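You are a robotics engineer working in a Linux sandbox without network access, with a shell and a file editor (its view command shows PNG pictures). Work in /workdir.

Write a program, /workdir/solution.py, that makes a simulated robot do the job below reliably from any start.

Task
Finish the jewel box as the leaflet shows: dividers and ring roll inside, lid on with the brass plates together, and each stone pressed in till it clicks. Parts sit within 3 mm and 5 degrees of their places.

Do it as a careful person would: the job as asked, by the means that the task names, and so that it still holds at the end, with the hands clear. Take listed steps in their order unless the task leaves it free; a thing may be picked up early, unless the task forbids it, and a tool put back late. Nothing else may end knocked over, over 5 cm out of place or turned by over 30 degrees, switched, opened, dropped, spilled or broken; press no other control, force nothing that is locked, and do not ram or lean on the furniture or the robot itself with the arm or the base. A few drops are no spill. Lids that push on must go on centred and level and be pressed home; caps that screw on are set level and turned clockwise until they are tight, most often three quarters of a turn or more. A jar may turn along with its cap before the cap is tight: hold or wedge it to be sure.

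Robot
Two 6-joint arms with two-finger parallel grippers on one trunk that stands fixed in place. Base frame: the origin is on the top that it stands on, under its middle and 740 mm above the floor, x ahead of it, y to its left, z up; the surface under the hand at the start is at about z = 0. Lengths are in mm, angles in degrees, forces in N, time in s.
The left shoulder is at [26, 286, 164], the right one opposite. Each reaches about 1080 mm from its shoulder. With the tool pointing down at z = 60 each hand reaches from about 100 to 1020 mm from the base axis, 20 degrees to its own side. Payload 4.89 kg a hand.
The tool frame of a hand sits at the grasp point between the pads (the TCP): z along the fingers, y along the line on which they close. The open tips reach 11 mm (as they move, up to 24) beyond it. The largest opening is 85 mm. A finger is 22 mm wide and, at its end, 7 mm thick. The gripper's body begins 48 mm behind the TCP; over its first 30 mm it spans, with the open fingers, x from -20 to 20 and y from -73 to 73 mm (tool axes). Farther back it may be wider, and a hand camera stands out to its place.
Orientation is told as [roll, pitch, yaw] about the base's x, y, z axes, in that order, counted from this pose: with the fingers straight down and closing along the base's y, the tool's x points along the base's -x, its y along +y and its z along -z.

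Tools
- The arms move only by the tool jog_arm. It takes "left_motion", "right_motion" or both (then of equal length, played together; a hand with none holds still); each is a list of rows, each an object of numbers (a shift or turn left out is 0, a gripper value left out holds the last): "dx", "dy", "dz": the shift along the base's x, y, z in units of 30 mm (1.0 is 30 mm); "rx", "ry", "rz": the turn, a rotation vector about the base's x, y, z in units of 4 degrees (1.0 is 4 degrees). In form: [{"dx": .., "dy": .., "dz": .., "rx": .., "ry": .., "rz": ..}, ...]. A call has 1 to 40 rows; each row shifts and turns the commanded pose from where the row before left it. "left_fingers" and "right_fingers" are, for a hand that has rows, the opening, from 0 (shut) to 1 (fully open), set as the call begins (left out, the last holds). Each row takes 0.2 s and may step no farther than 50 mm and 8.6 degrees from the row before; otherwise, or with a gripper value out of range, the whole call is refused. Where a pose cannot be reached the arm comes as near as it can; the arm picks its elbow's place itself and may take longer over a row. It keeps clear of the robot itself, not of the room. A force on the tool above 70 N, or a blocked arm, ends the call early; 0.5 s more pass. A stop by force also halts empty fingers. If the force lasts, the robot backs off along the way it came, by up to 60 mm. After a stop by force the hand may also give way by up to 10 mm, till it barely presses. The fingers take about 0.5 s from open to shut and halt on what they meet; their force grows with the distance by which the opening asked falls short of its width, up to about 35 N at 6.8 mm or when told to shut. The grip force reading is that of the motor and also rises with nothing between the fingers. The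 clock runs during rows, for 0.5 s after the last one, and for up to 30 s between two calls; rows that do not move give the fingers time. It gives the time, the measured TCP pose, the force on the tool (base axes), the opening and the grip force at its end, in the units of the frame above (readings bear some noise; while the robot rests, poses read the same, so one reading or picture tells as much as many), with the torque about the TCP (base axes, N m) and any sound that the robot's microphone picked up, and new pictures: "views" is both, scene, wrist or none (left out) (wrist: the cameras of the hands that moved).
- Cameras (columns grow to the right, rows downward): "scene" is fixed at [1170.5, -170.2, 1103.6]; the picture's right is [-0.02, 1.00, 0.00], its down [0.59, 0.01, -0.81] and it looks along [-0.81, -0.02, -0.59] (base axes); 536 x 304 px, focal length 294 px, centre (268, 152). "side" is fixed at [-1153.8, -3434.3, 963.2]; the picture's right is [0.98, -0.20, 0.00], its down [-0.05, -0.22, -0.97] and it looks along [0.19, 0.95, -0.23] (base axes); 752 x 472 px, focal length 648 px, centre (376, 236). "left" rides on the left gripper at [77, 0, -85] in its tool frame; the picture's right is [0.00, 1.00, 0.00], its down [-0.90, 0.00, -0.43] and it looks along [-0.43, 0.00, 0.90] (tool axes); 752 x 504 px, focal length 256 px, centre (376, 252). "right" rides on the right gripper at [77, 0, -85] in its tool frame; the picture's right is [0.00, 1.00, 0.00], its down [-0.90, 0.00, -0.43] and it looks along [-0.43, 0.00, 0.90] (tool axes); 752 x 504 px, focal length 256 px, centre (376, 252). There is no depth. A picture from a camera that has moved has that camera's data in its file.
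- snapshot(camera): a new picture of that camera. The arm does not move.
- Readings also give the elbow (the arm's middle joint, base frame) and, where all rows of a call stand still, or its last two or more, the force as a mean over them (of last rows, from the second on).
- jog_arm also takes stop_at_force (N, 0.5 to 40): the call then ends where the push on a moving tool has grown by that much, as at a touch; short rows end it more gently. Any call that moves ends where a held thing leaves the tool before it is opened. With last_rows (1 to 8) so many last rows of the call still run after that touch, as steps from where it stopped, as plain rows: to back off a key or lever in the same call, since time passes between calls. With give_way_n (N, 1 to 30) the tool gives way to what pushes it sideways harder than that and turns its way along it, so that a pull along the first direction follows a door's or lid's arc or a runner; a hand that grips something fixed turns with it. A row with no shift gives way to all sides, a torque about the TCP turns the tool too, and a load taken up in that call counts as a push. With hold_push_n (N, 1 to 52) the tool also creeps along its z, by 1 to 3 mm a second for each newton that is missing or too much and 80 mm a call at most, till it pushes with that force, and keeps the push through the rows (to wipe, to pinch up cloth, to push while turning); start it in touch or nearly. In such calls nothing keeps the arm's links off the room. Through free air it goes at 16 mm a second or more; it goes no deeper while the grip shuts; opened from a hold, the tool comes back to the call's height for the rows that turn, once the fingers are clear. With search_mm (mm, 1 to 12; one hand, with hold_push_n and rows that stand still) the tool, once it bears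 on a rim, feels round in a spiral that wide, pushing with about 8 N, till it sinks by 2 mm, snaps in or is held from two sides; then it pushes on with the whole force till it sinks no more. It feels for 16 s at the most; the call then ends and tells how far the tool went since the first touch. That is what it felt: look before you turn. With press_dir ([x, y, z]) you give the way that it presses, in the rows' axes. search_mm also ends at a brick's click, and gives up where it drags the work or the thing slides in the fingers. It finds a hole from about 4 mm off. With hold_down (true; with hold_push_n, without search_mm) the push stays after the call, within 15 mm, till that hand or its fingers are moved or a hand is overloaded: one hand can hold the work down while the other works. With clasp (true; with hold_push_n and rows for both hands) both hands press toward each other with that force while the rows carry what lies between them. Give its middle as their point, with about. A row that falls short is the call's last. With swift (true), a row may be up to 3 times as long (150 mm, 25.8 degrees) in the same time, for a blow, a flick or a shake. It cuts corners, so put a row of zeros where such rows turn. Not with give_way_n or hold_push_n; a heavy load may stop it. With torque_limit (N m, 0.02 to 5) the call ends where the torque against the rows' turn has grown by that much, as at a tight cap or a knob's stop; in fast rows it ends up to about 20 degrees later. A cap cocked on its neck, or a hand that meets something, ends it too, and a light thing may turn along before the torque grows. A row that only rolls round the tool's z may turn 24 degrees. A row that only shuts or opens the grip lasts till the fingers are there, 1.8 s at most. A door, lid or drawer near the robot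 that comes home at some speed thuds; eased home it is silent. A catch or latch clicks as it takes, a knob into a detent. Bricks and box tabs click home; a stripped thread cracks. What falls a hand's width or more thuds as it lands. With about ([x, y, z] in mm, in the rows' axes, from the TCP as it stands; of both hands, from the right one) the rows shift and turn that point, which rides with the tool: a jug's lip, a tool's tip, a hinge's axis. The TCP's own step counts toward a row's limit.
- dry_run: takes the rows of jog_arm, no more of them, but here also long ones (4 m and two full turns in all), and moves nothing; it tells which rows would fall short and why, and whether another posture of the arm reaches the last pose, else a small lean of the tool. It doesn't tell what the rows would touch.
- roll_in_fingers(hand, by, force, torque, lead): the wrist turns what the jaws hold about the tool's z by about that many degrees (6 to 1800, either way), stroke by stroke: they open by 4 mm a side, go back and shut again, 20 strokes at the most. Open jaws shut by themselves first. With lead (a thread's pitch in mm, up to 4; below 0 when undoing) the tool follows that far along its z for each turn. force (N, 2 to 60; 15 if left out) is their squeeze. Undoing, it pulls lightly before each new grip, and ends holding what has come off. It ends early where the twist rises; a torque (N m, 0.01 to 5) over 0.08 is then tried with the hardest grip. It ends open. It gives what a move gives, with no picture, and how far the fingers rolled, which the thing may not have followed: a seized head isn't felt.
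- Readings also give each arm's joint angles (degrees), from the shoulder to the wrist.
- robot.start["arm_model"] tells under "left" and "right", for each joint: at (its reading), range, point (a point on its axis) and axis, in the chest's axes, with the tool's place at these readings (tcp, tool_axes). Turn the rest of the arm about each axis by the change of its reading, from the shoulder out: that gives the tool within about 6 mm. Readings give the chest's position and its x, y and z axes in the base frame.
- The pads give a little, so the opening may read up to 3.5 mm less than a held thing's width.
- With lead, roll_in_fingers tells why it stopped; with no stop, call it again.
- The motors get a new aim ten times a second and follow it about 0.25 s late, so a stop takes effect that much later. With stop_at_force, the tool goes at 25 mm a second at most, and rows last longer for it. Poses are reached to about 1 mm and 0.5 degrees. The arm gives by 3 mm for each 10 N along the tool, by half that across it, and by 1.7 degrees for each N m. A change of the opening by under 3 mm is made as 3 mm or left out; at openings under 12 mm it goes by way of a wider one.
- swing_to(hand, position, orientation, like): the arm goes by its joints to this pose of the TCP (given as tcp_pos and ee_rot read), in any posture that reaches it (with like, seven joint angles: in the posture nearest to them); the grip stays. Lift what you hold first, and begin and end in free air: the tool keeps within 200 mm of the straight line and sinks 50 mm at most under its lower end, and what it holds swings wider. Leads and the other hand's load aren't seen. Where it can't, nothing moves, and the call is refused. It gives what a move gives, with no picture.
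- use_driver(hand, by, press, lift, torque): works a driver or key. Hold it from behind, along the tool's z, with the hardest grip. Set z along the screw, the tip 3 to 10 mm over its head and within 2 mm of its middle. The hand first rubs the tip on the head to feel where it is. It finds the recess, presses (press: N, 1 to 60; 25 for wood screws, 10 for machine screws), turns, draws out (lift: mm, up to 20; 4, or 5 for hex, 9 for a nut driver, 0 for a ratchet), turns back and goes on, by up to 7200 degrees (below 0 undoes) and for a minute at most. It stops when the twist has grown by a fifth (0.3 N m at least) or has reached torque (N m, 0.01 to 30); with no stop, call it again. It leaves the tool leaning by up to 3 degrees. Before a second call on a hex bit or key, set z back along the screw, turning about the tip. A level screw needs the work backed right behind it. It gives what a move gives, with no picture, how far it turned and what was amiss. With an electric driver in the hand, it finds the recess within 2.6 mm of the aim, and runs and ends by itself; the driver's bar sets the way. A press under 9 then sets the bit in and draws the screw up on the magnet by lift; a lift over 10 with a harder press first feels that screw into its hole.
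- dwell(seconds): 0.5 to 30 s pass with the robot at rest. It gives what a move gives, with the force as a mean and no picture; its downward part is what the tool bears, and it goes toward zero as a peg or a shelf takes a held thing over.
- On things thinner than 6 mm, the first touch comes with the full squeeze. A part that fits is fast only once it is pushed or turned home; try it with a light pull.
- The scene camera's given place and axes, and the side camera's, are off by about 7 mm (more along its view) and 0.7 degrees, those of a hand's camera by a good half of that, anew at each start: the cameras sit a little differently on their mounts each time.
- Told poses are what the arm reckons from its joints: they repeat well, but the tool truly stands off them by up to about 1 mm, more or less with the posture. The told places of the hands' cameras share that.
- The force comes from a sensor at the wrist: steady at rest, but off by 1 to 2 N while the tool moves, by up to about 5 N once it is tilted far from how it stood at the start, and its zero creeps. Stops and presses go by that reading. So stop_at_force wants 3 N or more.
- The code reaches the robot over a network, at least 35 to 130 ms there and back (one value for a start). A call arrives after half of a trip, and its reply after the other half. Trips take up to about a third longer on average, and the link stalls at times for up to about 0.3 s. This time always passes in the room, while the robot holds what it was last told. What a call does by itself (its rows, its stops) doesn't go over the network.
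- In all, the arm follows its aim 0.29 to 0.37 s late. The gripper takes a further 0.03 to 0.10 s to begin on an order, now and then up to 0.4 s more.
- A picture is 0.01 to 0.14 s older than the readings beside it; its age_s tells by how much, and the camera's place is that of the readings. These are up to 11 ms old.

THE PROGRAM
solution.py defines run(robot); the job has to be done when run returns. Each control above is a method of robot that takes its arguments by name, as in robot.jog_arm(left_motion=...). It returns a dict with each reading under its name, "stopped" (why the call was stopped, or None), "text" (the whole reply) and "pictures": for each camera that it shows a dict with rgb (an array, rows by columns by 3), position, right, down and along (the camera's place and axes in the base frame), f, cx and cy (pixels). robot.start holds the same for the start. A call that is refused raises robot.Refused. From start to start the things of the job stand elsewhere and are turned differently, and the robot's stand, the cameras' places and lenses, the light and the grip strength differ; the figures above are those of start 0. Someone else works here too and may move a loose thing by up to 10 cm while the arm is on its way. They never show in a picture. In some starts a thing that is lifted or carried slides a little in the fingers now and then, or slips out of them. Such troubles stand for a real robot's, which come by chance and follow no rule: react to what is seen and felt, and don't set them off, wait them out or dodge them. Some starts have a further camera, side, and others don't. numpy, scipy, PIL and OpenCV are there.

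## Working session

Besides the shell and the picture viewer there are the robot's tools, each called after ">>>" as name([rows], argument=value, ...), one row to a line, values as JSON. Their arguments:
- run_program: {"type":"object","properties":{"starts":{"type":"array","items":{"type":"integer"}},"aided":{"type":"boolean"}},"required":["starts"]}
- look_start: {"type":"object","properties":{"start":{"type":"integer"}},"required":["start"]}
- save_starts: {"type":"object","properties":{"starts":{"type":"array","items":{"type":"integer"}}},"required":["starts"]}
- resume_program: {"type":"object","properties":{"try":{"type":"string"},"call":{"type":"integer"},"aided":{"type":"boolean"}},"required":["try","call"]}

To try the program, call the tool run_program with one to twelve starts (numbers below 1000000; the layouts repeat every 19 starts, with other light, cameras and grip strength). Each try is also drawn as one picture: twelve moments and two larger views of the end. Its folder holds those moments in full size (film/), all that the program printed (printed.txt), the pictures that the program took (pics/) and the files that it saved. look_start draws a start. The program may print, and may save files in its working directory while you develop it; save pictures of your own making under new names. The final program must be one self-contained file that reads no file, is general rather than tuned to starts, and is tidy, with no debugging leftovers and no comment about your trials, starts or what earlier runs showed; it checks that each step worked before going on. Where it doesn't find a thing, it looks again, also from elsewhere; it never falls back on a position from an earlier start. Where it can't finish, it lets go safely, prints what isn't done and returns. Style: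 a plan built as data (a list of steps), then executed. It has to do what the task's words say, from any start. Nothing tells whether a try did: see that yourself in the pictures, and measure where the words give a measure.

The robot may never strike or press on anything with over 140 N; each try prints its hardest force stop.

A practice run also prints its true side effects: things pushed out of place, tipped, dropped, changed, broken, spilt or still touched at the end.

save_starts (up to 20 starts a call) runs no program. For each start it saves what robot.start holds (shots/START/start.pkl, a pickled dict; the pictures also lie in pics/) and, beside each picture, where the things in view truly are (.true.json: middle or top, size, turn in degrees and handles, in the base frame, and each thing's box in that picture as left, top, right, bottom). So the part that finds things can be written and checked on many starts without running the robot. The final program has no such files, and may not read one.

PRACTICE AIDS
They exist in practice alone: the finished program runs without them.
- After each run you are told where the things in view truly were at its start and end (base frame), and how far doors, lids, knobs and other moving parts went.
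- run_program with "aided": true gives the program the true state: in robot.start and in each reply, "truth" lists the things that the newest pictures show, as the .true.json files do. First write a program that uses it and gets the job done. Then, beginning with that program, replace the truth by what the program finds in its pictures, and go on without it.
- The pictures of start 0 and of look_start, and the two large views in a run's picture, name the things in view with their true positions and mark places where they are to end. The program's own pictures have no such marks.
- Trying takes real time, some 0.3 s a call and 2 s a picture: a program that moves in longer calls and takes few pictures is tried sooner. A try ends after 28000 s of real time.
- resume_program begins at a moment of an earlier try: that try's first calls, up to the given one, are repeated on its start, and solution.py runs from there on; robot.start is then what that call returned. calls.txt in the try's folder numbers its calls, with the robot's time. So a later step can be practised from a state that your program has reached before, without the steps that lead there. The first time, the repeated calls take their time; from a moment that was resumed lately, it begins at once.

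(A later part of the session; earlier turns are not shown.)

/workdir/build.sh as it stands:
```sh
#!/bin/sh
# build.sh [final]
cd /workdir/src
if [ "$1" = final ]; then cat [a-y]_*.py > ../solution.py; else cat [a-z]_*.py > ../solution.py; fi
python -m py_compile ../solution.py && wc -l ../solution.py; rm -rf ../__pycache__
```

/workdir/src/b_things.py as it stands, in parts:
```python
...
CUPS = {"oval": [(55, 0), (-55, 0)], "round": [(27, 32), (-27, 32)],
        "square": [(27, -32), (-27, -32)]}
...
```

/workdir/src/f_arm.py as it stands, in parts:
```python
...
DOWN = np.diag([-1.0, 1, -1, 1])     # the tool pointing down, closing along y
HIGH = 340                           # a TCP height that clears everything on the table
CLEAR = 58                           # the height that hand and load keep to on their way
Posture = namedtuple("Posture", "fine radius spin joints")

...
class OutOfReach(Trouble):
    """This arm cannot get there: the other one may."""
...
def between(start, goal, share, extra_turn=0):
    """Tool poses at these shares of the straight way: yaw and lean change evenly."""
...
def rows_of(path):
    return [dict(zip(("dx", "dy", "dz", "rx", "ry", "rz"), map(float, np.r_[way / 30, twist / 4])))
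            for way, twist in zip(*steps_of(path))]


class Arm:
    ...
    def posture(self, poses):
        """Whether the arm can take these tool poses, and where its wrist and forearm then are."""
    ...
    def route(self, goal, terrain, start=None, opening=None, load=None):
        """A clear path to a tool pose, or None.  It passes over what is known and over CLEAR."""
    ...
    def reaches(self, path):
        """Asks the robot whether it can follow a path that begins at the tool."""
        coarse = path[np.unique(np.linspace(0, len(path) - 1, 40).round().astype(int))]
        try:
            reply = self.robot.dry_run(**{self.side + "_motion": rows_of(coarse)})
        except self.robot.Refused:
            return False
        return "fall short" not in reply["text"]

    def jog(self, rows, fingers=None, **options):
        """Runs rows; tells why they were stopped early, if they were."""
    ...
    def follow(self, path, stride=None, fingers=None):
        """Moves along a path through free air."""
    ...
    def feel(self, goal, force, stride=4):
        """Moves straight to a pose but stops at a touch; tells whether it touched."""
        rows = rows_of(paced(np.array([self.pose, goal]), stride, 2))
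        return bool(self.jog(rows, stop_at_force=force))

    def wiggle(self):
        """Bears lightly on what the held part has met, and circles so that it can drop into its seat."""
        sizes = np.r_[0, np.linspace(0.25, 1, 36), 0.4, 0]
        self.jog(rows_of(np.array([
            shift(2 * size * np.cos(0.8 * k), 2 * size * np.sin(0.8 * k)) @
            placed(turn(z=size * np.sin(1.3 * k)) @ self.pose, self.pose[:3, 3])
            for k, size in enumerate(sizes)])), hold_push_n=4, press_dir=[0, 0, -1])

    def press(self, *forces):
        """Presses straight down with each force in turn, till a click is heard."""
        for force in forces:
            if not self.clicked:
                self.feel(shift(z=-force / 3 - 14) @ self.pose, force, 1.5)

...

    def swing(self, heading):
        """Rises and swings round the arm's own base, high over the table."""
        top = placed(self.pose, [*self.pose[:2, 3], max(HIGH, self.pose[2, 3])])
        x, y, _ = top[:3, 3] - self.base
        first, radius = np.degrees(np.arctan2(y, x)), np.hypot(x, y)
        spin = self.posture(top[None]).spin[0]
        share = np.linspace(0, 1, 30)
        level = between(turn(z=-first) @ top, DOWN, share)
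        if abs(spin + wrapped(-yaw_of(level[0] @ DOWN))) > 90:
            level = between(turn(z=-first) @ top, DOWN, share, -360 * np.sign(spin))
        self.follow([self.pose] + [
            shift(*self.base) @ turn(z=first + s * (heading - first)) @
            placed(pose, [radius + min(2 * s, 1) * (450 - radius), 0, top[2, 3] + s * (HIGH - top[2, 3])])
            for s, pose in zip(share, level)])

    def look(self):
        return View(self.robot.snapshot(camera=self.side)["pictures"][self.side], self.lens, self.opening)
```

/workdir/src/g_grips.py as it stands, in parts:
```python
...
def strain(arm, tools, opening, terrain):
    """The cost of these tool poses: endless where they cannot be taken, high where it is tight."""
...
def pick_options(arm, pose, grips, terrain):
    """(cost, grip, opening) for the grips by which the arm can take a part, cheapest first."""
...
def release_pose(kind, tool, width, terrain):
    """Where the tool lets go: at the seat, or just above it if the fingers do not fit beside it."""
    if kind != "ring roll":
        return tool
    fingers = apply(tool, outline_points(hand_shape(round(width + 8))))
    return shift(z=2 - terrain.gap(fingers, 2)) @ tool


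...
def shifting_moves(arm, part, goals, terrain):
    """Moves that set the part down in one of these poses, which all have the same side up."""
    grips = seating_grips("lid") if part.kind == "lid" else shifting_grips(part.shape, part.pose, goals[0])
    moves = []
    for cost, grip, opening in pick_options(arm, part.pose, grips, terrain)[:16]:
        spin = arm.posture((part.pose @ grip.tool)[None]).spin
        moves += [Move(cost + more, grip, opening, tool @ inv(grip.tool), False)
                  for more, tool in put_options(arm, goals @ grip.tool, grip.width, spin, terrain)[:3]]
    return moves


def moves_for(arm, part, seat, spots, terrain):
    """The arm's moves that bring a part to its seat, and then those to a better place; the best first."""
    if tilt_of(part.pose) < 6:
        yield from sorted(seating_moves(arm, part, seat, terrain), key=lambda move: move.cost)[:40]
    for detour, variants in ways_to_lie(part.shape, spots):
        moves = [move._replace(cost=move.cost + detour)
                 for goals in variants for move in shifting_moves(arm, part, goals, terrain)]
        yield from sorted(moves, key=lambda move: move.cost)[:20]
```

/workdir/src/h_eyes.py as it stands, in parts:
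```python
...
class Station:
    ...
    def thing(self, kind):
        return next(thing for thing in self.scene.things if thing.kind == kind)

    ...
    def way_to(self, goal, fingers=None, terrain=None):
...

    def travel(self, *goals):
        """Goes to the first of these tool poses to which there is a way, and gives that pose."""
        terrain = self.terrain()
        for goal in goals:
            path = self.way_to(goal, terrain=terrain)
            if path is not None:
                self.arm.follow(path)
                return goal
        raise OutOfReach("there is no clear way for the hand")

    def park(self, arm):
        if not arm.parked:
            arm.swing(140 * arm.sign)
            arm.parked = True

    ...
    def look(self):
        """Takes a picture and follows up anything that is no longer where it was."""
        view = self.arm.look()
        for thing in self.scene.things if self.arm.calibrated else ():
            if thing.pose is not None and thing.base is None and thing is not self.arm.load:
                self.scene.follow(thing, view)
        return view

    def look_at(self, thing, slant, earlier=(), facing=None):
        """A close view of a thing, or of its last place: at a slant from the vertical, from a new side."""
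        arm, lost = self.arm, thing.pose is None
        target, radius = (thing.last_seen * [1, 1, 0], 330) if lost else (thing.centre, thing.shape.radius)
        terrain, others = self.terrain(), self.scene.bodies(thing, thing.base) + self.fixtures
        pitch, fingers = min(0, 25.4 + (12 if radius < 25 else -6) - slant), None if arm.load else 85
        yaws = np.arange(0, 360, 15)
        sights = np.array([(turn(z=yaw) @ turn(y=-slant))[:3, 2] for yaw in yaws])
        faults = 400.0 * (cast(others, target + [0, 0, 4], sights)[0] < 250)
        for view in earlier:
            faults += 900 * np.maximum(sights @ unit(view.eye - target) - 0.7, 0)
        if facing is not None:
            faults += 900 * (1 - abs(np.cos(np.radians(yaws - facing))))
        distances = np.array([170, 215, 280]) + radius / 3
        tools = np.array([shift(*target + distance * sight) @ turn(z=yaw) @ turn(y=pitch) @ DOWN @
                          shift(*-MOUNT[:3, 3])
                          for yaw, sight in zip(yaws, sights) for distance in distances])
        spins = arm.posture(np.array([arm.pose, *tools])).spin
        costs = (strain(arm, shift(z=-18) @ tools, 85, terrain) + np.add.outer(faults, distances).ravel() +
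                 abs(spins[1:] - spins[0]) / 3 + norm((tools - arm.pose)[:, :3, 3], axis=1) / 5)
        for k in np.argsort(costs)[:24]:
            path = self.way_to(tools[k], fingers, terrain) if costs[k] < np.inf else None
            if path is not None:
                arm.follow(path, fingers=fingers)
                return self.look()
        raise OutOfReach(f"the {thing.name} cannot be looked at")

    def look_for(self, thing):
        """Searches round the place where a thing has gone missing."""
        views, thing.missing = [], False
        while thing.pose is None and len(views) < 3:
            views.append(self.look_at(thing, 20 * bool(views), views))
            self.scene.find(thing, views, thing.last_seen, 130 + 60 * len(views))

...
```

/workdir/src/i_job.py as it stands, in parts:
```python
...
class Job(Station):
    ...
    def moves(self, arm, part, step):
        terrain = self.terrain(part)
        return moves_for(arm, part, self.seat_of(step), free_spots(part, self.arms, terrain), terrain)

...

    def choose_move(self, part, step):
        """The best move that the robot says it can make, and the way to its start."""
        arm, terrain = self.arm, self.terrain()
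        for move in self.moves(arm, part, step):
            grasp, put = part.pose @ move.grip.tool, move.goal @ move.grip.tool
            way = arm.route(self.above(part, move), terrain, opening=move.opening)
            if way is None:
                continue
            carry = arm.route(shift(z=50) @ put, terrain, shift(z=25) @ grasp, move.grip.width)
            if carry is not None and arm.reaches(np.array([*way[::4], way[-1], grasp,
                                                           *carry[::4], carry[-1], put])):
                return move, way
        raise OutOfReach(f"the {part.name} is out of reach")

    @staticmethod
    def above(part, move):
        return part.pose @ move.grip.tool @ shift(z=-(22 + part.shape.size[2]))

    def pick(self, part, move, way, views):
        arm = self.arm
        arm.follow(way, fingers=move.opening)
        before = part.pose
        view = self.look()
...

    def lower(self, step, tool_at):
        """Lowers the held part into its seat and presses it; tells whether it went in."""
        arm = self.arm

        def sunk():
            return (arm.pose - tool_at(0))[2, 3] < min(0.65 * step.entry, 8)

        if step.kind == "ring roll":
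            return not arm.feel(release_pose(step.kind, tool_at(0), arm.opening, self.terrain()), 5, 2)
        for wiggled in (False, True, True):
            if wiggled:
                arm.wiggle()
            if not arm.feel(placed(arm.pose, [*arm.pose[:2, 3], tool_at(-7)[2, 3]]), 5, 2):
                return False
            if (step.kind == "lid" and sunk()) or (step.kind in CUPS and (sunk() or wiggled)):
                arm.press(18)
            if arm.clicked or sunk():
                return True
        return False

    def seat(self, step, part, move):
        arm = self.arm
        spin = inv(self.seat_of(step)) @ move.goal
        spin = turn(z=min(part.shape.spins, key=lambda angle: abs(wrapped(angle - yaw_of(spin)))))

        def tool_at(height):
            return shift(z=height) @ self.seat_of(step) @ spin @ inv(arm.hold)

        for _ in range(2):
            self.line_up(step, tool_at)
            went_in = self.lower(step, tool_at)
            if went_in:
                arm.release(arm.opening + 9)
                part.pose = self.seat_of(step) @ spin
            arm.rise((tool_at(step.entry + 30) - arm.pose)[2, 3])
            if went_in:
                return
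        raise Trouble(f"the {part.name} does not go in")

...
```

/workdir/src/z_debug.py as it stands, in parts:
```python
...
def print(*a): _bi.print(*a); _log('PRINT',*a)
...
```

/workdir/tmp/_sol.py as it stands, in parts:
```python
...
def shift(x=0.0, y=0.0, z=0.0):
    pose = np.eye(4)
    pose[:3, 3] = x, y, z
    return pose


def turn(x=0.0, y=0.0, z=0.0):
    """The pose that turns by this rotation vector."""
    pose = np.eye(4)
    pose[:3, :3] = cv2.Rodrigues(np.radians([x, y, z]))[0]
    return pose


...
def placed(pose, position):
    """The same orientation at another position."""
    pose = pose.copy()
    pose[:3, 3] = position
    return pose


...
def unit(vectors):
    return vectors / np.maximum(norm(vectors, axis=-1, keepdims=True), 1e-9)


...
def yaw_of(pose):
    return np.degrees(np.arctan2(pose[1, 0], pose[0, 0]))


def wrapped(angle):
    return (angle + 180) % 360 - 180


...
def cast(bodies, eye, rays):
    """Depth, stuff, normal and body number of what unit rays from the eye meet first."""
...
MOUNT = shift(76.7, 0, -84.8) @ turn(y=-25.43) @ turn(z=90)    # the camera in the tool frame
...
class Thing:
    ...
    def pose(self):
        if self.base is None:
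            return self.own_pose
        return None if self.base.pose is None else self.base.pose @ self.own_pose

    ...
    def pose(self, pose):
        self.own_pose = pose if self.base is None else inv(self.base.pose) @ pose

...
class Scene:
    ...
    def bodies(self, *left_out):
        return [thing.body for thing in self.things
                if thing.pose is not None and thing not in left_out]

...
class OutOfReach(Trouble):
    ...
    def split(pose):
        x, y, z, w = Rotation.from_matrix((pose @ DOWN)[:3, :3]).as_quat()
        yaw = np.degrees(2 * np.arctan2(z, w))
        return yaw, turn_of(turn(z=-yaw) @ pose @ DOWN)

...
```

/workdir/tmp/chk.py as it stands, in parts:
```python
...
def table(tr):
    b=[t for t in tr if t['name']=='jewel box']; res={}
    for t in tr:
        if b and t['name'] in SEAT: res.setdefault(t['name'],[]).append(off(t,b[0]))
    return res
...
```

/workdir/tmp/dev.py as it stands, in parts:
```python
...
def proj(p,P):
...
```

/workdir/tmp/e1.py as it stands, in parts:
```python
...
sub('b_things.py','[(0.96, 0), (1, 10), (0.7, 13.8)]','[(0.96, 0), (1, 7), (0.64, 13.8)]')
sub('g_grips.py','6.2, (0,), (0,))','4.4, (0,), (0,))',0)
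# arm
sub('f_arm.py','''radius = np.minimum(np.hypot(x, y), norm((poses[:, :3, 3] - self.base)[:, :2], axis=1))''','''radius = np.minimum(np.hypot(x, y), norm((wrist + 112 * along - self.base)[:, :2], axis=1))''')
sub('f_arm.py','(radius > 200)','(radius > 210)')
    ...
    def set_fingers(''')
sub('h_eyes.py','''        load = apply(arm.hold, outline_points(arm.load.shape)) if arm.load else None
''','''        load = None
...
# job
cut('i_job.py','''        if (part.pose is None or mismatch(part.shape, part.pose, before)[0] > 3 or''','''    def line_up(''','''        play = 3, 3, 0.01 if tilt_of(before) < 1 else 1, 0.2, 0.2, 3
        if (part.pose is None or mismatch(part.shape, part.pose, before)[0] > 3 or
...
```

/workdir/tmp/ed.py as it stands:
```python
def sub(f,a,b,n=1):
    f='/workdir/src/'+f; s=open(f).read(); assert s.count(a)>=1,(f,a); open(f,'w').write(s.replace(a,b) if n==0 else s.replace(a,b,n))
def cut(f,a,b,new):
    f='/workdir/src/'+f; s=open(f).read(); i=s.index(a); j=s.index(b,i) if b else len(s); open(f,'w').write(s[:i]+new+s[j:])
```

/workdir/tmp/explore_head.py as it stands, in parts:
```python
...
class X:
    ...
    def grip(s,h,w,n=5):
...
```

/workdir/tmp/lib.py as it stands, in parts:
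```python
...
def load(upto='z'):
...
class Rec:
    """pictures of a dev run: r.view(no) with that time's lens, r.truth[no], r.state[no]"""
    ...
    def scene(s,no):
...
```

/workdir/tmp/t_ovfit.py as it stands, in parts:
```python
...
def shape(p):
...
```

```bash
cd /workdir/tmp; cat > e3.py <<'EOF'
from ed import *
# look_at with other slants, and a second go from over the open table
cut('h_eyes.py','    def travel(self, *goals):','    def park(self','''    def starts(self):
        """Yields twice: with the hand where it is, and after it has drawn back over the open table."""
        yield
        self.arm.swing(-25 * self.arm.sign)
        yield

    def travel(self, *goals):
        """Goes to the first of these tool poses to which there is a way, and gives that pose."""
        terrain = self.terrain()
        for _ in self.starts():
            for goal in goals:
                path = self.way_to(goal, terrain=terrain)
                if path is not None:
                    self.arm.follow(path)
                    return goal
        raise OutOfReach("there is no clear way for the hand")

''')
cut('h_eyes.py','    def look_at(self','    def look_for(self','''    def lookouts(self, thing, slant, earlier, facing, terrain):
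        """Tool poses from which the camera sees a thing or its last place at this slant, the best first."""
        arm, lost = self.arm, thing.pose is None
        target, radius = (thing.last_seen * [1, 1, 0], 330) if lost else (thing.centre, thing.shape.radius)
        others = self.scene.bodies(thing, thing.base) + self.fixtures
        pitch, yaws = min(0, 25.4 + (12 if radius < 25 else -6) - slant), np.arange(0, 360, 15)
        sights = np.array([(turn(z=yaw) @ turn(y=-slant))[:3, 2] for yaw in yaws])
        faults = 400.0 * (cast(others, target + [0, 0, 4], sights)[0] < 250)
        for view in earlier:
            faults += 900 * np.maximum(sights @ unit(view.eye - target) - 0.7, 0)
        if facing is not None:
            faults += 900 * (1 - abs(np.cos(np.radians(yaws - facing))))
        distances = np.array([170, 215, 280]) + radius / 3
        tools = np.array([shift(*target + distance * sight) @ turn(z=yaw) @ turn(y=pitch) @ DOWN @
                          shift(*-MOUNT[:3, 3])
                          for yaw, sight in zip(yaws, sights) for distance in distances])
        spins = arm.posture(np.array([arm.pose, *tools])).spin
        costs = (strain(arm, shift(z=-18) @ tools, 85, terrain) + np.add.outer(faults, distances).ravel() +
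                 abs(spins[1:] - spins[0]) / 3 + norm((tools - arm.pose)[:, :3, 3], axis=1) / 5)
        return [tools[k] for k in np.argsort(costs)[:16] if costs[k] < np.inf]

    def look_at(self, thing, slant, earlier=(), facing=None):
        """A close view of a thing from a new side, if possible at this slant from the vertical."""
        terrain, fingers = self.terrain(), None if self.arm.load else 85
        for _ in self.starts():
            for angle in (slant, 34, 56):
                for tool in self.lookouts(thing, angle, earlier, facing, terrain):
                    path = self.way_to(tool, fingers, terrain)
                    if path is not None:
                        self.arm.follow(path, fingers=fingers)
                        return self.look()
        raise OutOfReach(f"the {thing.name} cannot be looked at")

''')
cut('i_job.py','    def choose_move(self','    @staticmethod','''    def choose_move(self, part, step):
        """The best move that the robot says it can make, and the way to its start."""
        arm, terrain = self.arm, self.terrain()
        for _ in self.starts():
            ways = {}
            for move in self.moves(arm, part, step):
                grasp, put = part.pose @ move.grip.tool, move.goal @ move.grip.tool
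                if grasp.tobytes() not in ways:
                    way = arm.route(self.above(part, move), terrain, opening=move.opening)
                    ways[grasp.tobytes()] = way if way is not None and arm.reaches([*way, grasp]) else None
                way = ways[grasp.tobytes()]
                if way is None:
                    continue
                carry = arm.route(shift(z=50) @ put, terrain, shift(z=25) @ grasp, move.grip.width)
                if carry is not None and arm.reaches([*way[::4], way[-1], grasp, *carry[::4], carry[-1], put]):
                    return move, way
        raise OutOfReach(f"the {part.name} is out of reach")

''')
sub('f_arm.py','coarse = path[np.unique(','coarse = np.array(path)[np.unique(')
sub('g_grips.py','pick_options(arm, part.pose, grips, terrain)[:16]','pick_options(arm, part.pose, grips, terrain)[:30]')
sub('g_grips.py','''        yield from sorted(moves, key=lambda move: move.cost)[:20]''','''        yield from sorted(moves, key=lambda move: move.cost)[:90]''')
# stones
cut('f_arm.py','    def wiggle(self):','    def press(self','''    def wiggle(self, twist):
        """Bears lightly on what the held part has met; circles and twists so that it can drop in."""
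        sizes = np.r_[0, np.linspace(0.25, 1, 36), 0.4, 0]
        self.jog(rows_of(np.array([
            shift(2 * size * np.cos(0.8 * k), 2 * size * np.sin(0.8 * k)) @
            placed(turn(z=twist * size * np.sin(1.3 * k)) @ self.pose, self.pose[:3, 3])
            for k, size in enumerate(sizes)])), hold_push_n=4, press_dir=[0, 0, -1])

''')
cut('i_job.py','    def lower(self','    def seat(self','''    def lower(self, step, tool_at):
        """Lowers the held part into its seat and presses it; tells whether to let go of it there."""
        arm, stone = self.arm, step.kind in CUPS

        def sunk():
            return (arm.pose - tool_at(0))[2, 3] < min(0.65 * step.entry, 8)

        if step.kind == "ring roll":
            return not arm.feel(release_pose(step.kind, tool_at(0), arm.opening, self.terrain()), 5, 2)
        for wiggled in (False, True, True):
            if wiggled:
                arm.wiggle(5 if stone else 1)
            if not arm.feel(placed(arm.pose, [*arm.pose[:2, 3], tool_at(-7)[2, 3]]), 5, 2):
                return False
            if stone and (sunk() or wiggled):
                arm.press(18, 28)
            elif step.kind == "lid" and sunk():
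                arm.press(18)
            if arm.clicked or sunk():
                return True
        return stone

''')
EOF
python e3.py; cd ..; ./build.sh
```

```text
1970 ../solution.py
```

>>> run_program(starts=[14,15,11], aided=true)

```text
start 14: the program ran to its end; ended at 731 s after 1672 calls; force stops 0; side effects: none; picture: runs/018_start14/film.png
truly, at the start (base frame, mm): jewel box middle [355.0, 75.0, 21.0], turned 76.0 degrees; short divider middle [365.0, 235.0, 17.0], turned -54.0 degrees; long divider middle [407.0, 265.0, 17.0], turned -54.0 degrees; ring roll middle [514.0, 279.0, 12.0], turned 14.0 degrees; jewel box lid middle [431.0, -140.0, 23.0], turned -91.0 degrees; oval stone middle [173.0, -351.0, 8.0], turned 163.0 degrees; oval stone middle [314.0, -82.0, 12.0], turned -46.0 degrees; round stone middle [182.0, -6.0, 8.0], turned -179.0 degrees; round stone middle [116.0, -249.0, 8.0], turned 56.0 degrees; square stone middle [243.0, -14.0, 7.0], turned 9.0 degrees; square stone middle [138.0, -171.0, 7.0], turned 41.0 degrees; leaflet middle [610.0, 20.0, 133.0], turned -90.0 degrees; divider rack middle [386.0, 250.0, 6.0], turned -54.0 degrees; scrap tray middle [415.0, -590.0, 11.0], turned -90.0 degrees; stone board middle [266.0, -178.0, 3.0], turned -90.0 degrees
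truly, at the end (base frame, mm): jewel box middle [355.0, 76.0, 21.0], turned 76.0 degrees; short divider middle [349.0, 54.0, 21.0], turned -14.0 degrees; long divider middle [354.0, 76.0, 21.0], turned 76.0 degrees; ring roll middle [336.0, 107.0, 20.0], turned -105.0 degrees; jewel box lid middle [355.0, 76.0, 58.0], turned 76.0 degrees; oval stone middle [82.0, -311.0, 8.0], turned 172.0 degrees; oval stone middle [368.0, 129.0, 60.0], turned -104.0 degrees; round stone middle [182.0, -6.0, 8.0], turned -179.0 degrees; round stone middle [116.0, -249.0, 8.0], turned 56.0 degrees; square stone middle [243.0, -14.0, 7.0], turned 9.0 degrees; square stone middle [138.0, -171.0, 7.0], turned 41.0 degrees; stone board middle [266.0, -178.0, 3.0], turned -90.0 degrees; cracked bead middle [285.0, -630.0, 15.0], turned -90.0 degrees; scrap tray middle [415.0, -590.0, 11.0], turned -90.0 degrees
rt
oval: the arm fell short
oval: the arm fell short
oval: the arm fell short
oval: the arm fell short
oval: the arm fell short
oval: the arm fell short
oval: the arm fell short
oval: the arm fell short
oval: the arm fell short
oval: the arm fell short
oval: the arm fell short
oval: the arm fell short
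round: the arm fell short
round: the arm fell short
round: the arm fell short
round: the arm fell short
round: the arm fell short
round: the arm fell short
round: the arm fell short
round: the arm fell short
round: the arm fell short
round: the arm fell short
round: the arm fell short
round: the arm fell short
round: the arm fell short
round: the arm fell short
round: the arm fell short
round: the arm fell short
round: the arm fell short
round: the arm fell short
round: the arm fell short
round: the arm fell short
round: the arm fell short
round: the arm fell short
round: the arm fell short
round: the arm fell short
round: the arm fell short
round: the arm fell short
round: the arm fell short
round: the arm fell short
round: the arm fell short
round: the arm fell short
round: the arm fell short
round: the arm fell short
round: the arm fell short
round: the arm fell short
round: the arm fell short
round: the arm fell short
round: the arm fell short
round: the arm fell short
round: the arm fell short
round: the arm fell short
square: the arm fell short
square: the arm fell short
square: the arm fell short
square: the arm fell short
square: the arm fell short
square: the arm fell short
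square: the arm fell short
square: the arm fell short
square: the arm fell short
square: the arm fell short
square: the arm fell short
square: the arm fell short
square: the arm fell short
square: the arm fell short
square: the arm fell short
square: the arm fell short
square: the arm fell short
square: the arm fell short
square: the arm fell short
square: the arm fell short
square: the arm fell short
square: the arm fell short
square: the arm fell short
square: the arm fell short
square: the arm fell short
square: the arm fell short
square: the arm fell short
square: the arm fell short
square: the arm fell short
square: the arm fell short
square: the arm fell short
square: the arm fell short
square: the arm fell short
square: the arm fell short
square: the arm fell short
square: the arm fell short
square: the arm fell short
square: the arm fell short
square: the arm fell short
square: the arm fell short
Withdrawing: the arm fell short
Not done: oval, round, round, square, square

start 15: the program ran to its end; ended at 494 s after 340 calls; force stops 0; side effects: none; picture: runs/018_start15/film.png
truly, at the start (base frame, mm): jewel box middle [237.0, 135.0, 21.0], turned -103.0 degrees; short divider middle [375.0, 270.0, 17.0], turned -55.0 degrees; long divider middle [418.0, 300.0, 17.0], turned -55.0 degrees; ring roll middle [222.0, 299.0, 12.0], turned -143.0 degrees; jewel box lid middle [174.0, -28.0, 23.0], turned -178.0 degrees; oval stone middle [475.0, 28.0, 8.0], turned 164.0 degrees; oval stone middle [350.0, -318.0, 8.0], turned 76.0 degrees; round stone middle [362.0, -15.0, 8.0], turned -70.0 degrees; square stone middle [408.0, -204.0, 7.0], turned 86.0 degrees; square stone middle [395.0, -165.0, 7.0], turned -148.0 degrees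; leaflet middle [617.0, 30.0, 133.0], turned -90.0 degrees; divider rack middle [396.0, 285.0, 6.0], turned -55.0 degrees; stone board middle [273.0, -190.0, 3.0], turned -90.0 degrees
truly, at the end (base frame, mm): jewel box middle [237.0, 136.0, 21.0], turned -102.0 degrees; short divider middle [242.0, 157.0, 21.0], turned -13.0 degrees; long divider middle [238.0, 135.0, 21.0], turned -102.0 degrees; ring roll middle [256.0, 105.0, 20.0], turned -102.0 degrees; jewel box lid middle [238.0, 136.0, 58.0], turned -102.0 degrees; oval stone middle [226.0, 82.0, 60.0], turned 77.0 degrees; oval stone middle [249.0, 190.0, 60.0], turned 80.0 degrees; round stone middle [263.0, 103.0, 60.0], turned -48.0 degrees; round stone middle [275.0, 156.0, 60.0], turned 163.0 degrees; square stone middle [212.0, 169.0, 59.0], turned 168.0 degrees; candle cup middle [355.0, -790.0, 189.0], turned -90.0 degrees; drip pan middle [355.0, -790.0, 170.0], turned -90.0 degrees; purple cone bead middle [355.0, -790.0, 153.0], turned -90.0 degrees; scrap tray middle [415.0, -590.0, 11.0], turned -90.0 degrees; leaflet middle [617.0, -790.0, 133.0], turned -90.0 degrees; cracked bead middle [285.0, -630.0, 15.0], turned -90.0 degrees
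lid: the fingers missed the lid
lid: the lid is not where it was
The box is finished.

start 11: the program ran to its end; ended at 501 s after 322 calls; force stops 0; side effects: none; picture: runs/018_start11/film.png
truly, at the start (base frame, mm): jewel box middle [161.0, 128.0, 21.0], turned 3.0 degrees; short divider middle [267.0, 293.0, 17.0], turned -72.0 degrees; long divider middle [317.0, 309.0, 17.0], turned -72.0 degrees; ring roll middle [384.0, 123.0, 12.0], turned -41.0 degrees; jewel box lid middle [377.0, -51.0, 23.0], turned -112.0 degrees; oval stone middle [101.0, -33.0, 8.0], turned -170.0 degrees; round stone middle [348.0, -215.0, 8.0], turned 76.0 degrees; round stone middle [426.0, 240.0, 8.0], turned -50.0 degrees; square stone middle [101.0, -164.0, 7.0], turned 171.0 degrees; leaflet middle [567.0, 130.0, 133.0], turned -90.0 degrees; divider rack middle [292.0, 301.0, 6.0], turned -72.0 degrees
truly, at the end (base frame, mm): jewel box middle [161.0, 128.0, 21.0], turned 3.0 degrees; short divider middle [140.0, 126.0, 21.0], turned -87.0 degrees; long divider middle [162.0, 128.0, 21.0], turned 3.0 degrees; ring roll middle [187.0, 155.0, 20.0], turned 3.0 degrees; jewel box lid middle [161.0, 129.0, 58.0], turned 4.0 degrees; oval stone middle [216.0, 132.0, 60.0], turned -177.0 degrees; oval stone middle [106.0, 125.0, 60.0], turned 4.0 degrees; round stone middle [132.0, 159.0, 60.0], turned 81.0 degrees; round stone middle [186.0, 162.0, 60.0], turned -82.0 degrees; square stone middle [136.0, 95.0, 59.0], turned -177.0 degrees; candle cup middle [305.0, -690.0, 189.0], turned -90.0 degrees; drip pan middle [305.0, -690.0, 170.0], turned -90.0 degrees; leaflet middle [567.0, -690.0, 133.0], turned -90.0 degrees; scrap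 tray middle [365.0, -490.0, 11.0], turned -90.0 degrees; candlestick foot middle [305.0, -690.0, 88.0], turned -90.0 degrees; cracked bead middle [235.0, -530.0, 15.0], turned -90.0 degrees
The box is finished.
```

```bash
cd /workdir/tmp; grep -n -E "PRINT|choose_move|perform|settle oval|find oval" ../runs/018_start14/log.txt | cut -c1-150 | sed -n 12,45p
```

```text
70:[151 p32 t229] settle oval v2 [  0.93 611.37] [313.4, -81.8, 12.8] y133.7 T15.4 ERR [-0.6, 0.2, 0.8] y-0.3 trueT20
71:[153 p32 t229] choose_move oval left cost 226 final False open 40 tooltilt 15
76:[167 p34 t254] settle oval v1 [ 1.   27.79] [414.8, -74.6, 8.4] y118.3 T0.0 ERR [-0.2, 0.4, 0.4] y0.3 trueT0
77:[170 p35 t257] settle oval v2 [  0.95 503.41] [414.9, -74.5, 8.4] y117.8 T0.0 ERR [-0.1, 0.5, 0.4] y-0.2 trueT0
78:[172 p35 t257] choose_move oval left cost 8 final True open 40 tooltilt 0
85:[189 p37 t284] perform oval True ==========
86:[192 p38 t288] settle oval v1 [ 0.99 19.55] [172.4, -349.8, 8.4] y162.3 T0.0 ERR [-0.6, 1.2, 0.4] y-0.7 trueT0
87:[195 p39 t292] settle oval v2 [  0.97 486.92] [172.5, -350.3, 8.4] y161.8 T0.0 ERR [-0.5, 0.7, 0.4] y-1.2 trueT0
120:[232 p39 t300] PRINT oval: the oval stone is out of reach
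122:[249 p44 t340] settle oval v1 [ 0.89 27.41] [170.7, -349.9, 8.4] y163.6 T0.0 ERR [-2.3, 1.1, 0.4] y0.6 trueT0
123:[252 p45 t343] settle oval v2 [  0.84 243.12] [171.0, -350.4, 8.4] y166.7 T0.0 ERR [-2.0, 0.6, 0.4] y3.7 trueT0
130:[261 p45 t343] choose_move oval right cost 455 final False open 50 tooltilt 45
131:[263 p46 t349] find oval v1 True [81.4, -308.7, 8.4] y177.1 T0.0 ERR [-0.6, 2.3, 0.4] y3.1 trueT0
132:[263 p46 t349] PRINT oval: the oval stone has moved
133:[266 p47 t353] settle oval v1 [ 0.91 84.25] [81.0, -311.9, 8.4] y173.5 T0.0 ERR [-1.0, -0.9, 0.4] y-0.5 trueT0
134:[269 p48 t357] settle oval v2 [  0.87 363.41] [81.7, -312.0, 8.4] y-2.6 T0.0 ERR [-0.3, -1.0, 0.4] y3.4 trueT0
135:[271 p48 t357] choose_move oval right cost 291 final False open 40 tooltilt 45
150:[296 p49 t378] PRINT oval: the arm fell short
163:[310 p49 t381] PRINT oval: the arm fell short
176:[324 p49 t385] PRINT oval: the arm fell short
189:[338 p49 t388] PRINT oval: the arm fell short
202:[352 p49 t392] PRINT oval: the arm fell short
215:[366 p49 t395] PRINT oval: the arm fell short
228:[380 p49 t399] PRINT oval: the arm fell short
241:[394 p49 t402] PRINT oval: the arm fell short
254:[408 p49 t406] PRINT oval: the arm fell short
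267:[422 p49 t410] PRINT oval: the arm fell short
280:[436 p49 t414] PRINT oval: the arm fell short
293:[450 p49 t417] PRINT oval: the arm fell short
306:[464 p49 t421] PRINT oval: the arm fell short
319:[478 p49 t424] PRINT oval: the arm fell short
332:[492 p49 t428] PRINT oval: the arm fell short
345:[506 p49 t431] PRINT oval: the arm fell short
358:[520 p49 t435] PRINT oval: the arm fell short
```

View /workdir/runs/018_start14/film.png

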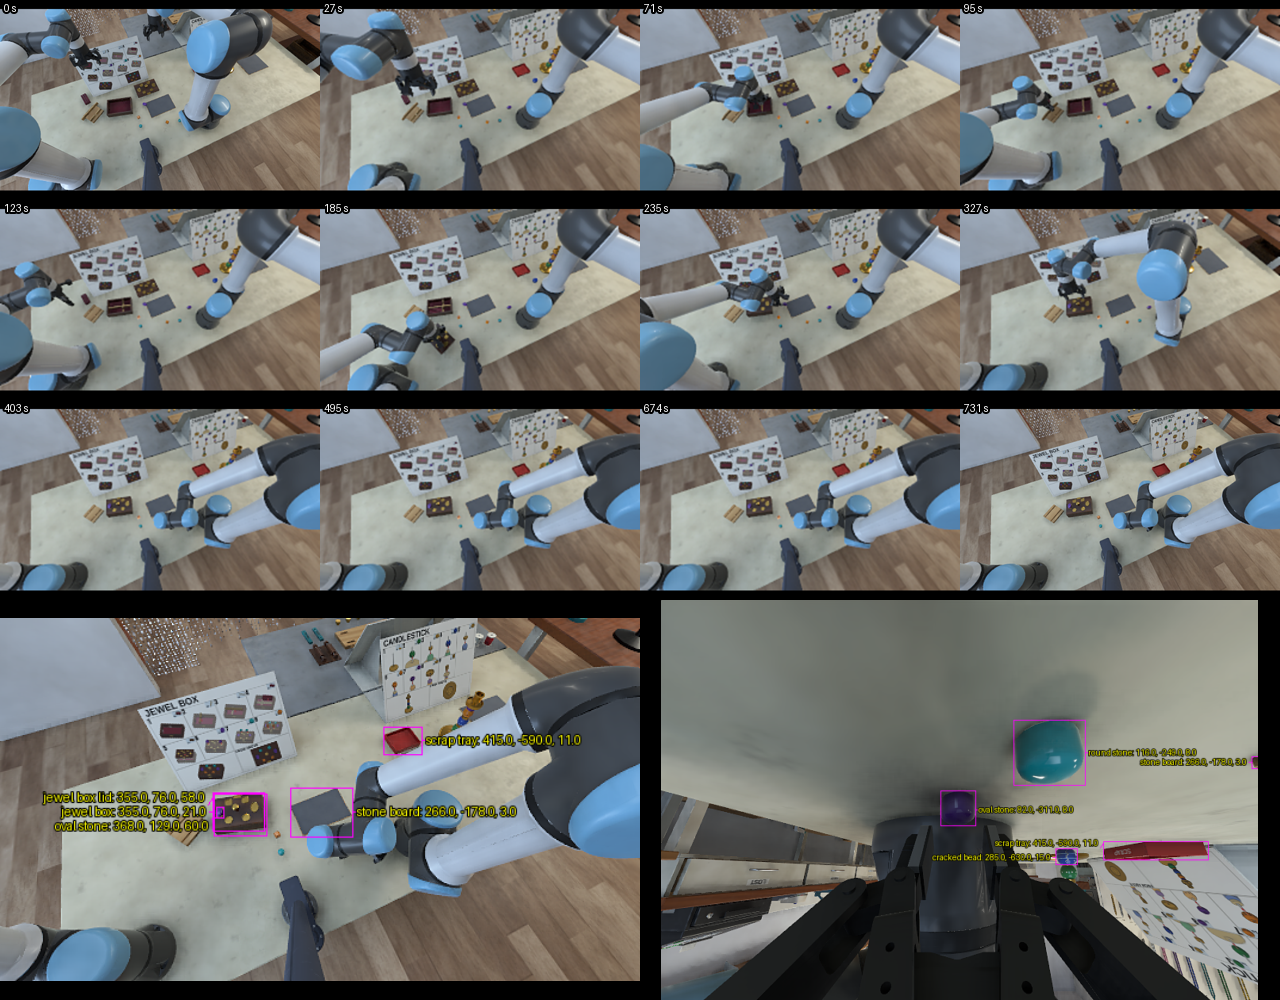

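```bash
cd /workdir/tmp; sed -n 135,165p ../runs/018_start14/log.txt | cut -c1-230; cat > t_x.py <<'EOF'
from lib import *
S=load(); r=Rec(S,(18,14)); n=0
for name,kw,rep in r.rec:
    if isinstance(rep,dict):
        n+=1
        if 272<=n<=298 and name!='dry_run':
            print(n,name,len(kw.get('right_motion',[])),rep['right_tcp_pos'],rep['right_ee_rot'],rep['right_joint angles'],rep['right_width'],'|',[l for l in rep['text'].split('\n') if 'short' in l or 'reach' in l][:2])
EOF
python t_x.py | cut -c1-420
```

```text
[271 p48 t357] choose_move oval right cost 291 final False open 40 tooltilt 45
[273 p49 t360] refit oval 0.61 [81.3, -312.0, 8.4] y-2.8 T0.0 ERR [-0.7, -1.0, 0.4] y3.2 trueT0
[276 p49 t366]    jog {'stop_at_force': 8} [81.6, -302.6, 27.1] F [-0.9, 1.9, 0.0] w 40.0   
[283 p49 t374]    dry right hand would fall short: row 1, 4, 5, 6, 7, 8, 9, 10, 11, 12, 13, 14, 15, 16, 17, 18, 19, 20, 21, 22, 23, 24, 25, 26, 27, 28, 29, 30, 31, 32, 33 (row 1: the arm would
[284 p49 t374]    dry right hand would fall short: row 1, 4, 5, 6, 7, 8, 9, 10, 11, 12, 13, 14, 15, 16, 17, 18, 19, 20, 21, 22, 23, 24, 25, 26, 27, 28, 29, 30, 31, 32, 33 (row 1: the arm would
[285 p49 t374]    dry right hand would fall short: row 1 (row 1: the arm would meet the robot's body; short by 48.0 mm and 0.0 degrees; another posture of the arm reaches the last pose)
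[286 p49 t374]    dry right hand would fall short: row 1 (row 1: the arm would meet the robot's body; short by 48.0 mm and 0.0 degrees; another posture of the arm reaches the last pose)
[287 p49 t374]    dry right hand would fall short: row 1, 4, 5, 6, 7, 8, 9, 10, 11, 12, 13, 14, 15, 16, 17, 18, 19, 20, 21, 22, 23, 24, 25, 26, 27, 28, 29, 30, 31, 32, 33, 34, 35, 36, 37 (row 
[288 p49 t374]    dry right hand would fall short: row 1, 2 (row 1: the arm would meet the robot's body; short by 48.0 mm and 0.0 degrees; another posture of the arm reaches the last pose)
[289 p49 t374]    dry right hand would fall short: row 1, 2, 3, 4, 5, 6, 7, 8, 9, 10, 11, 12, 13, 14, 15, 16, 17, 18, 19, 20, 21, 22, 23, 24, 25, 26, 27, 28, 29, 30, 31, 32, 33, 34 (row 1: the
[290 p49 t374]    dry right hand would fall short: row 1 (row 1: the arm would meet the robot's body; short by 48.0 mm and 0.0 degrees; another posture of the arm reaches the last pose)
[291 p49 t374]    dry right hand would fall short: row 1 (row 1: the arm would meet the robot's body; short by 48.0 mm and 0.0 degrees; another posture of the arm reaches the last pose)
[292 p49 t374]    dry right hand would fall short: row 1 (row 1: the arm would meet the robot's body; short by 48.0 mm and 0.0 degrees; another posture of the arm reaches the last pose)
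[293 p49 t374]    dry right hand would fall short: row 1 (row 1: the arm would meet the robot's body; short by 48.0 mm and 0.0 degrees; another posture of the arm reaches the last pose)
[294 p49 t374]    dry right hand would fall short: row 1 (row 1: the arm would meet the robot's body; short by 48.0 mm and 0.0 degrees; another posture of the arm reaches the last pose)
[296 p49 t378] PRINT oval: the arm fell short
[297 p49 t378]    dry right hand would fall short: row 1, 4, 5, 6, 7, 8, 9, 10, 11, 12, 13, 14, 15, 16, 17, 18, 19, 20, 21, 22, 23, 24, 25, 26, 27, 28, 29, 30, 31, 32, 33 (row 1: the arm would
[298 p49 t378]    dry right hand would fall short: row 1, 4, 5, 6, 7, 8, 9, 10, 11, 12, 13, 14, 15, 16, 17, 18, 19, 20, 21, 22, 23, 24, 25, 26, 27, 28, 29, 30, 31, 32, 33 (row 1: the arm would
[299 p49 t378]    dry right hand would fall short: row 1 (row 1: the arm would meet the robot's body; short by 48.0 mm and 0.0 degrees; another posture of the arm reaches the last pose)
[300 p49 t378]    dry right hand would fall short: row 1 (row 1: the arm would meet the robot's body; short by 48.0 mm and 0.0 degrees; another posture of the arm reaches the last pose)
[301 p49 t378]    dry right hand would fall short: row 1, 4, 5, 6, 7, 8, 9, 10, 11, 12, 13, 14, 15, 16, 17, 18, 19, 20, 21, 22, 23, 24, 25, 26, 27, 28, 29, 30, 31, 32, 33, 34, 35, 36, 37 (row 
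[302 p49 t378]    dry right hand would fall short: row 1, 2 (row 1: the arm would meet the robot's body; short by 48.0 mm and 0.0 degrees; another posture of the arm reaches the last pose)
[303 p49 t378]    dry right hand would fall short: row 1, 2, 3, 4, 5, 6, 7, 8, 9, 10, 11, 12, 13, 14, 15, 16, 17, 18, 19, 20, 21, 22, 23, 24, 25, 26, 27, 28, 29, 30, 31, 32, 33, 34 (row 1: the
[304 p49 t378]    dry right hand would fall short: row 1 (row 1: the arm would meet the robot's body; short by 48.0 mm and 0.0 degrees; another posture of the arm reaches the last pose)
[305 p49 t378]    dry right hand would fall short: row 1 (row 1: the arm would meet the robot's body; short by 48.0 mm and 0.0 degrees; another posture of the arm reaches the last pose)
[306 p49 t378]    dry right hand would fall short: row 1 (row 1: the arm would meet the robot's body; short by 48.0 mm and 0.0 degrees; another posture of the arm reaches the last pose)
[307 p49 t378]    dry right hand would fall short: row 1 (row 1: the arm would meet the robot's body; short by 48.0 mm and 0.0 degrees; another posture of the arm reaches the last pose)
[308 p49 t378]    dry right hand would fall short: row 1 (row 1: the arm would meet the robot's body; short by 48.0 mm and 0.0 degrees; another posture of the arm reaches the last pose)
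[310 p49 t381] PRINT oval: the arm fell short
[311 p49 t381]    dry right hand would fall short: row 1, 4, 5, 6, 7, 8, 9, 10, 11, 12, 13, 14, 15, 16, 17, 18, 19, 20, 21, 22, 23, 24, 25, 26, 27, 28, 29, 30, 31, 32, 33 (row 1: the arm would
[312 p49 t381]    dry right hand would fall short: row 1, 4, 5, 6, 7, 8, 9, 10, 11, 12, 13, 14, 15, 16, 17, 18, 19, 20, 21, 22, 23, 24, 25, 26, 27, 28, 29, 30, 31, 32, 33 (row 1: the arm would
272 jog_arm 11 [83.2, -274.1, 54.7] [-0.2, -44.9, -92.3] [59.5, -6.1, 0.0, 144.8, 97.3, 109.3, 159.3] 40.0 | []Traceback (most recent call last):
  File "/workdir/tmp/t_x.py", line 7, in <module>
    print(n,name,len(kw.get('right_motion',[])),rep['right_tcp_pos'],rep['right_ee_rot'],rep['right_joint angles'],rep['right_width'],'|',[l for l in rep['text'].split('\n') if 'short' in l or 'reach' in l][:2])
                                                ~~~^^^^^^^^^^^^^^^^^
KeyError: 'right_tcp_pos'
```

```bash
cd /workdir/tmp; cat > t_x.py <<'EOF'
from lib import *
S=load(); r=Rec(S,(18,14)); n=0
for name,kw,rep in r.rec:
    if isinstance(rep,dict):
        n+=1
        if 272<=n<=298 and name=='jog_arm':
            print(n,name,len(kw.get('right_motion',[])),rep['right_tcp_pos'],rep['right_ee_rot'],rep['right_joint angles'],rep['right_width'],'|',[l[:200] for l in rep['text'].split('\n') if 'short' in l or 'reach' in l][:2])
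print([k for k in rep])
EOF
python t_x.py | cut -c1-420
```

```text
272 jog_arm 11 [83.2, -274.1, 54.7] [-0.2, -44.9, -92.3] [59.5, -6.1, 0.0, 144.8, 97.3, 109.3, 159.3] 40.0 | []
274 jog_arm 3 [83.2, -274.0, 54.7] [0.5, -45.1, -93.3] [59.5, -6.0, 0.0, 144.7, 97.2, 109.3, 160.0] 40.0 | []
275 jog_arm 3 [83.3, -274.0, 54.7] [-0.2, -44.9, -92.8] [59.2, -6.1, 0.0, 144.8, 97.3, 109.1, 159.4] 40.0 | []
276 jog_arm 10 [81.6, -302.6, 27.1] [-0.3, -44.9, -92.3] [56.5, -5.5, 0.0, 151.1, 105.0, 111.2, 156.9] 40.0 | []
277 jog_arm 3 [82.0, -302.0, 26.9] [0.4, -45.1, -93.3] [56.6, -5.1, 0.0, 150.9, 104.9, 111.2, 157.7] 40.0 | []
278 jog_arm 3 [82.1, -302.0, 26.9] [-0.3, -44.9, -92.8] [56.3, -5.3, 0.0, 151.0, 105.0, 111.0, 157.1] 40.0 | []
279 jog_arm 3 [80.9, -301.6, 27.1] [-0.3, -44.9, -92.3] [56.8, -5.3, 0.0, 150.9, 105.0, 111.0, 157.1] 40.0 | []
280 jog_arm 3 [82.0, -301.8, 26.8] [0.4, -45.1, -93.2] [56.6, -5.1, 0.0, 150.9, 105.0, 111.2, 157.7] 40.0 | []
281 jog_arm 3 [81.9, -301.7, 26.8] [0.4, -45.1, -93.2] [56.6, -5.1, 0.0, 150.9, 105.0, 111.2, 157.7] 22.0 | []
282 jog_arm 3 [81.9, -302.0, 41.8] [0.4, -45.1, -93.2] [56.6, -8.4, 0.0, 149.8, 100.6, 111.2, 157.7] 22.0 | ["right hand out of reach, approached as far as the arm can: row 3 (row 3: the arm would meet the robot's body; short by 3.0 mm and 0.0 degrees)"]
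295 jog_arm 38 [81.9, -302.1, 41.7] [0.4, -45.1, -93.2] [56.6, -8.4, 0.0, 149.8, 100.7, 111.2, 157.7] 22.0 | ["right hand out of reach, approached as far as the arm can: row 1 (row 1: the arm would meet the robot's body; short by 10.0 mm and 0.0 degrees)"]
296 jog_arm 5 [81.9, -302.1, 41.7] [0.4, -45.1, -93.2] [56.6, -8.4, 0.0, 149.8, 100.7, 111.2, 157.7] 22.0 | ["right hand out of reach, approached as far as the arm can: row 1 (row 1: the arm would meet the robot's body; short by 4.0 mm and 0.0 degrees)"]
['stopped', 'text', 't', 'left_tcp_pos', 'left_ee_rot', 'left_wrist_force', 'left_moment', 'left_width', 'left_gripper_force', 'left_joint angles', 'left_elbow', 'right_tcp_pos', 'right_ee_rot', 'right_wrist_force', 'right_moment', 'right_width', 'right_gripper_force', 'right_joint angles', 'right_elbow', 'right hand out of reach, approached as far as the arm can', "right joints allow a turn about the tool's z of", '
```

```bash
cd /workdir/tmp; cat > e4.py <<'EOF'
from ed import *
cut('f_arm.py','    def swing(self','    def look(self','''    def arc(self, top, heading):
        """A path from a high pose round the arm's own base, at whose end the tool points down."""
        x, y, _ = top[:3, 3] - self.base
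        first, radius = np.degrees(np.arctan2(y, x)), np.hypot(x, y)
        spin = self.posture(top[None]).spin[0]
        share = np.linspace(0, 1, 30)
        level = between(turn(z=-first) @ top, DOWN, share)
        if abs(spin + wrapped(-yaw_of(level[0] @ DOWN))) > 90:
            level = between(turn(z=-first) @ top, DOWN, share, -360 * np.sign(spin))
        return [shift(*self.base) @ turn(z=first + s * (heading - first)) @
                placed(pose, [radius + min(2 * s, 1) * (450 - radius), 0, top[2, 3] + s * (HIGH - top[2, 3])])
                for s, pose in zip(share, level)]

    def swing(self, heading):
        """Rises, toward the open table if the robot is in the way, and swings to a heading."""
        here, height = self.pose[:2, 3], max(HIGH, self.pose[2, 3])
        for share in (0, 0.3, 0.6, 1):
            top = placed(self.pose, [*(here + share * (OPEN_TABLE - here)), height])
            path = [*between(self.pose, top, np.linspace(0, 1, 9)), *self.arc(top, heading)]
            if self.reaches(path):
                break
        self.follow(path)

''')
sub('f_arm.py','''Posture = namedtuple(''','''OPEN_TABLE = np.array([420, 0])      # well away from the mast and from both arms' feet
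Posture = namedtuple(''')
EOF
python e4.py; cd ..; ./build.sh; grep -n "" runs/018_start14/calls.txt | sed -n 268,285p | cut -c1-120
```

```text
1979 ../solution.py
268:268 356.6 s jog_arm
269:269 356.7 s snapshot
270:270 357.2 s dry_run
271:271 357.4 s dry_run
272:272 360.3 s jog_arm
273:273 360.4 s snapshot
274:274 361.9 s jog_arm
275:275 363.2 s jog_arm
276:276 365.9 s jog_arm
277:277 367.2 s jog_arm
278:278 368.6 s jog_arm
279:279 369.9 s jog_arm
280:280 371.2 s jog_arm
281:281 372.7 s jog_arm
282:282 374.1 s jog_arm
283:283 374.2 s dry_run
284:284 374.4 s dry_run
285:285 374.5 s dry_run
```

```bash
cd /workdir/tmp; cat > e5.py <<'EOF'
from ed import *
cut('f_arm.py','    def swing(self','    def look(self','''    def swing(self, heading):
        """Rises, toward the open table if the robot is in the way, and swings to a heading."""
        here, height = self.pose[:2, 3], max(HIGH, self.pose[2, 3])
        tops = [placed(self.pose, [*(here + share * (OPEN_TABLE - here)), height])
                for share in (0, 0.3, 0.6, 1)]
        paths = [[*between(self.pose, top, np.linspace(0, 1, 9)), *self.arc(top, heading)] for top in tops]
        self.follow(next(filter(self.reaches, paths), paths[0]))

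''')
EOF
python e5.py; cd ..; ./build.sh
```

```text
1977 ../solution.py
```

>>> run_program(starts=[14], aided=true)

```text
start 14: the program ran to its end; ended at 717 s after 589 calls; force stops 0; side effects: none; picture: runs/019_start14/film.png
truly, at the start (base frame, mm): jewel box middle [355.0, 75.0, 21.0], turned 76.0 degrees; short divider middle [365.0, 235.0, 17.0], turned -54.0 degrees; long divider middle [407.0, 265.0, 17.0], turned -54.0 degrees; ring roll middle [514.0, 279.0, 12.0], turned 14.0 degrees; jewel box lid middle [431.0, -140.0, 23.0], turned -91.0 degrees; oval stone middle [173.0, -351.0, 8.0], turned 163.0 degrees; oval stone middle [314.0, -82.0, 12.0], turned -46.0 degrees; round stone middle [182.0, -6.0, 8.0], turned -179.0 degrees; round stone middle [116.0, -249.0, 8.0], turned 56.0 degrees; square stone middle [243.0, -14.0, 7.0], turned 9.0 degrees; square stone middle [138.0, -171.0, 7.0], turned 41.0 degrees; leaflet middle [610.0, 20.0, 133.0], turned -90.0 degrees; divider rack middle [386.0, 250.0, 6.0], turned -54.0 degrees; scrap tray middle [415.0, -590.0, 11.0], turned -90.0 degrees; stone board middle [266.0, -178.0, 3.0], turned -90.0 degrees
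truly, at the end (base frame, mm): jewel box middle [355.0, 75.0, 21.0], turned 76.0 degrees; short divider middle [349.0, 54.0, 21.0], turned -14.0 degrees; long divider middle [355.0, 75.0, 21.0], turned 76.0 degrees; ring roll middle [336.0, 107.0, 20.0], turned -105.0 degrees; jewel box lid middle [355.0, 75.0, 58.0], turned 76.0 degrees; oval stone middle [341.0, 22.0, 60.0], turned -105.0 degrees; oval stone middle [368.0, 129.0, 60.0], turned 77.0 degrees; round stone middle [330.0, 109.0, 60.0], turned 180.0 degrees; round stone middle [317.0, 57.0, 60.0], turned 95.0 degrees; square stone middle [392.0, 94.0, 59.0], turned -14.0 degrees; square stone middle [379.0, 41.0, 59.0], turned 76.0 degrees
oval: the oval stone is out of reach
oval: the oval stone is out of reach
oval: the oval stone is out of reach
oval: the oval stone is out of reach
oval: the oval stone is out of reach
The box is finished.
```

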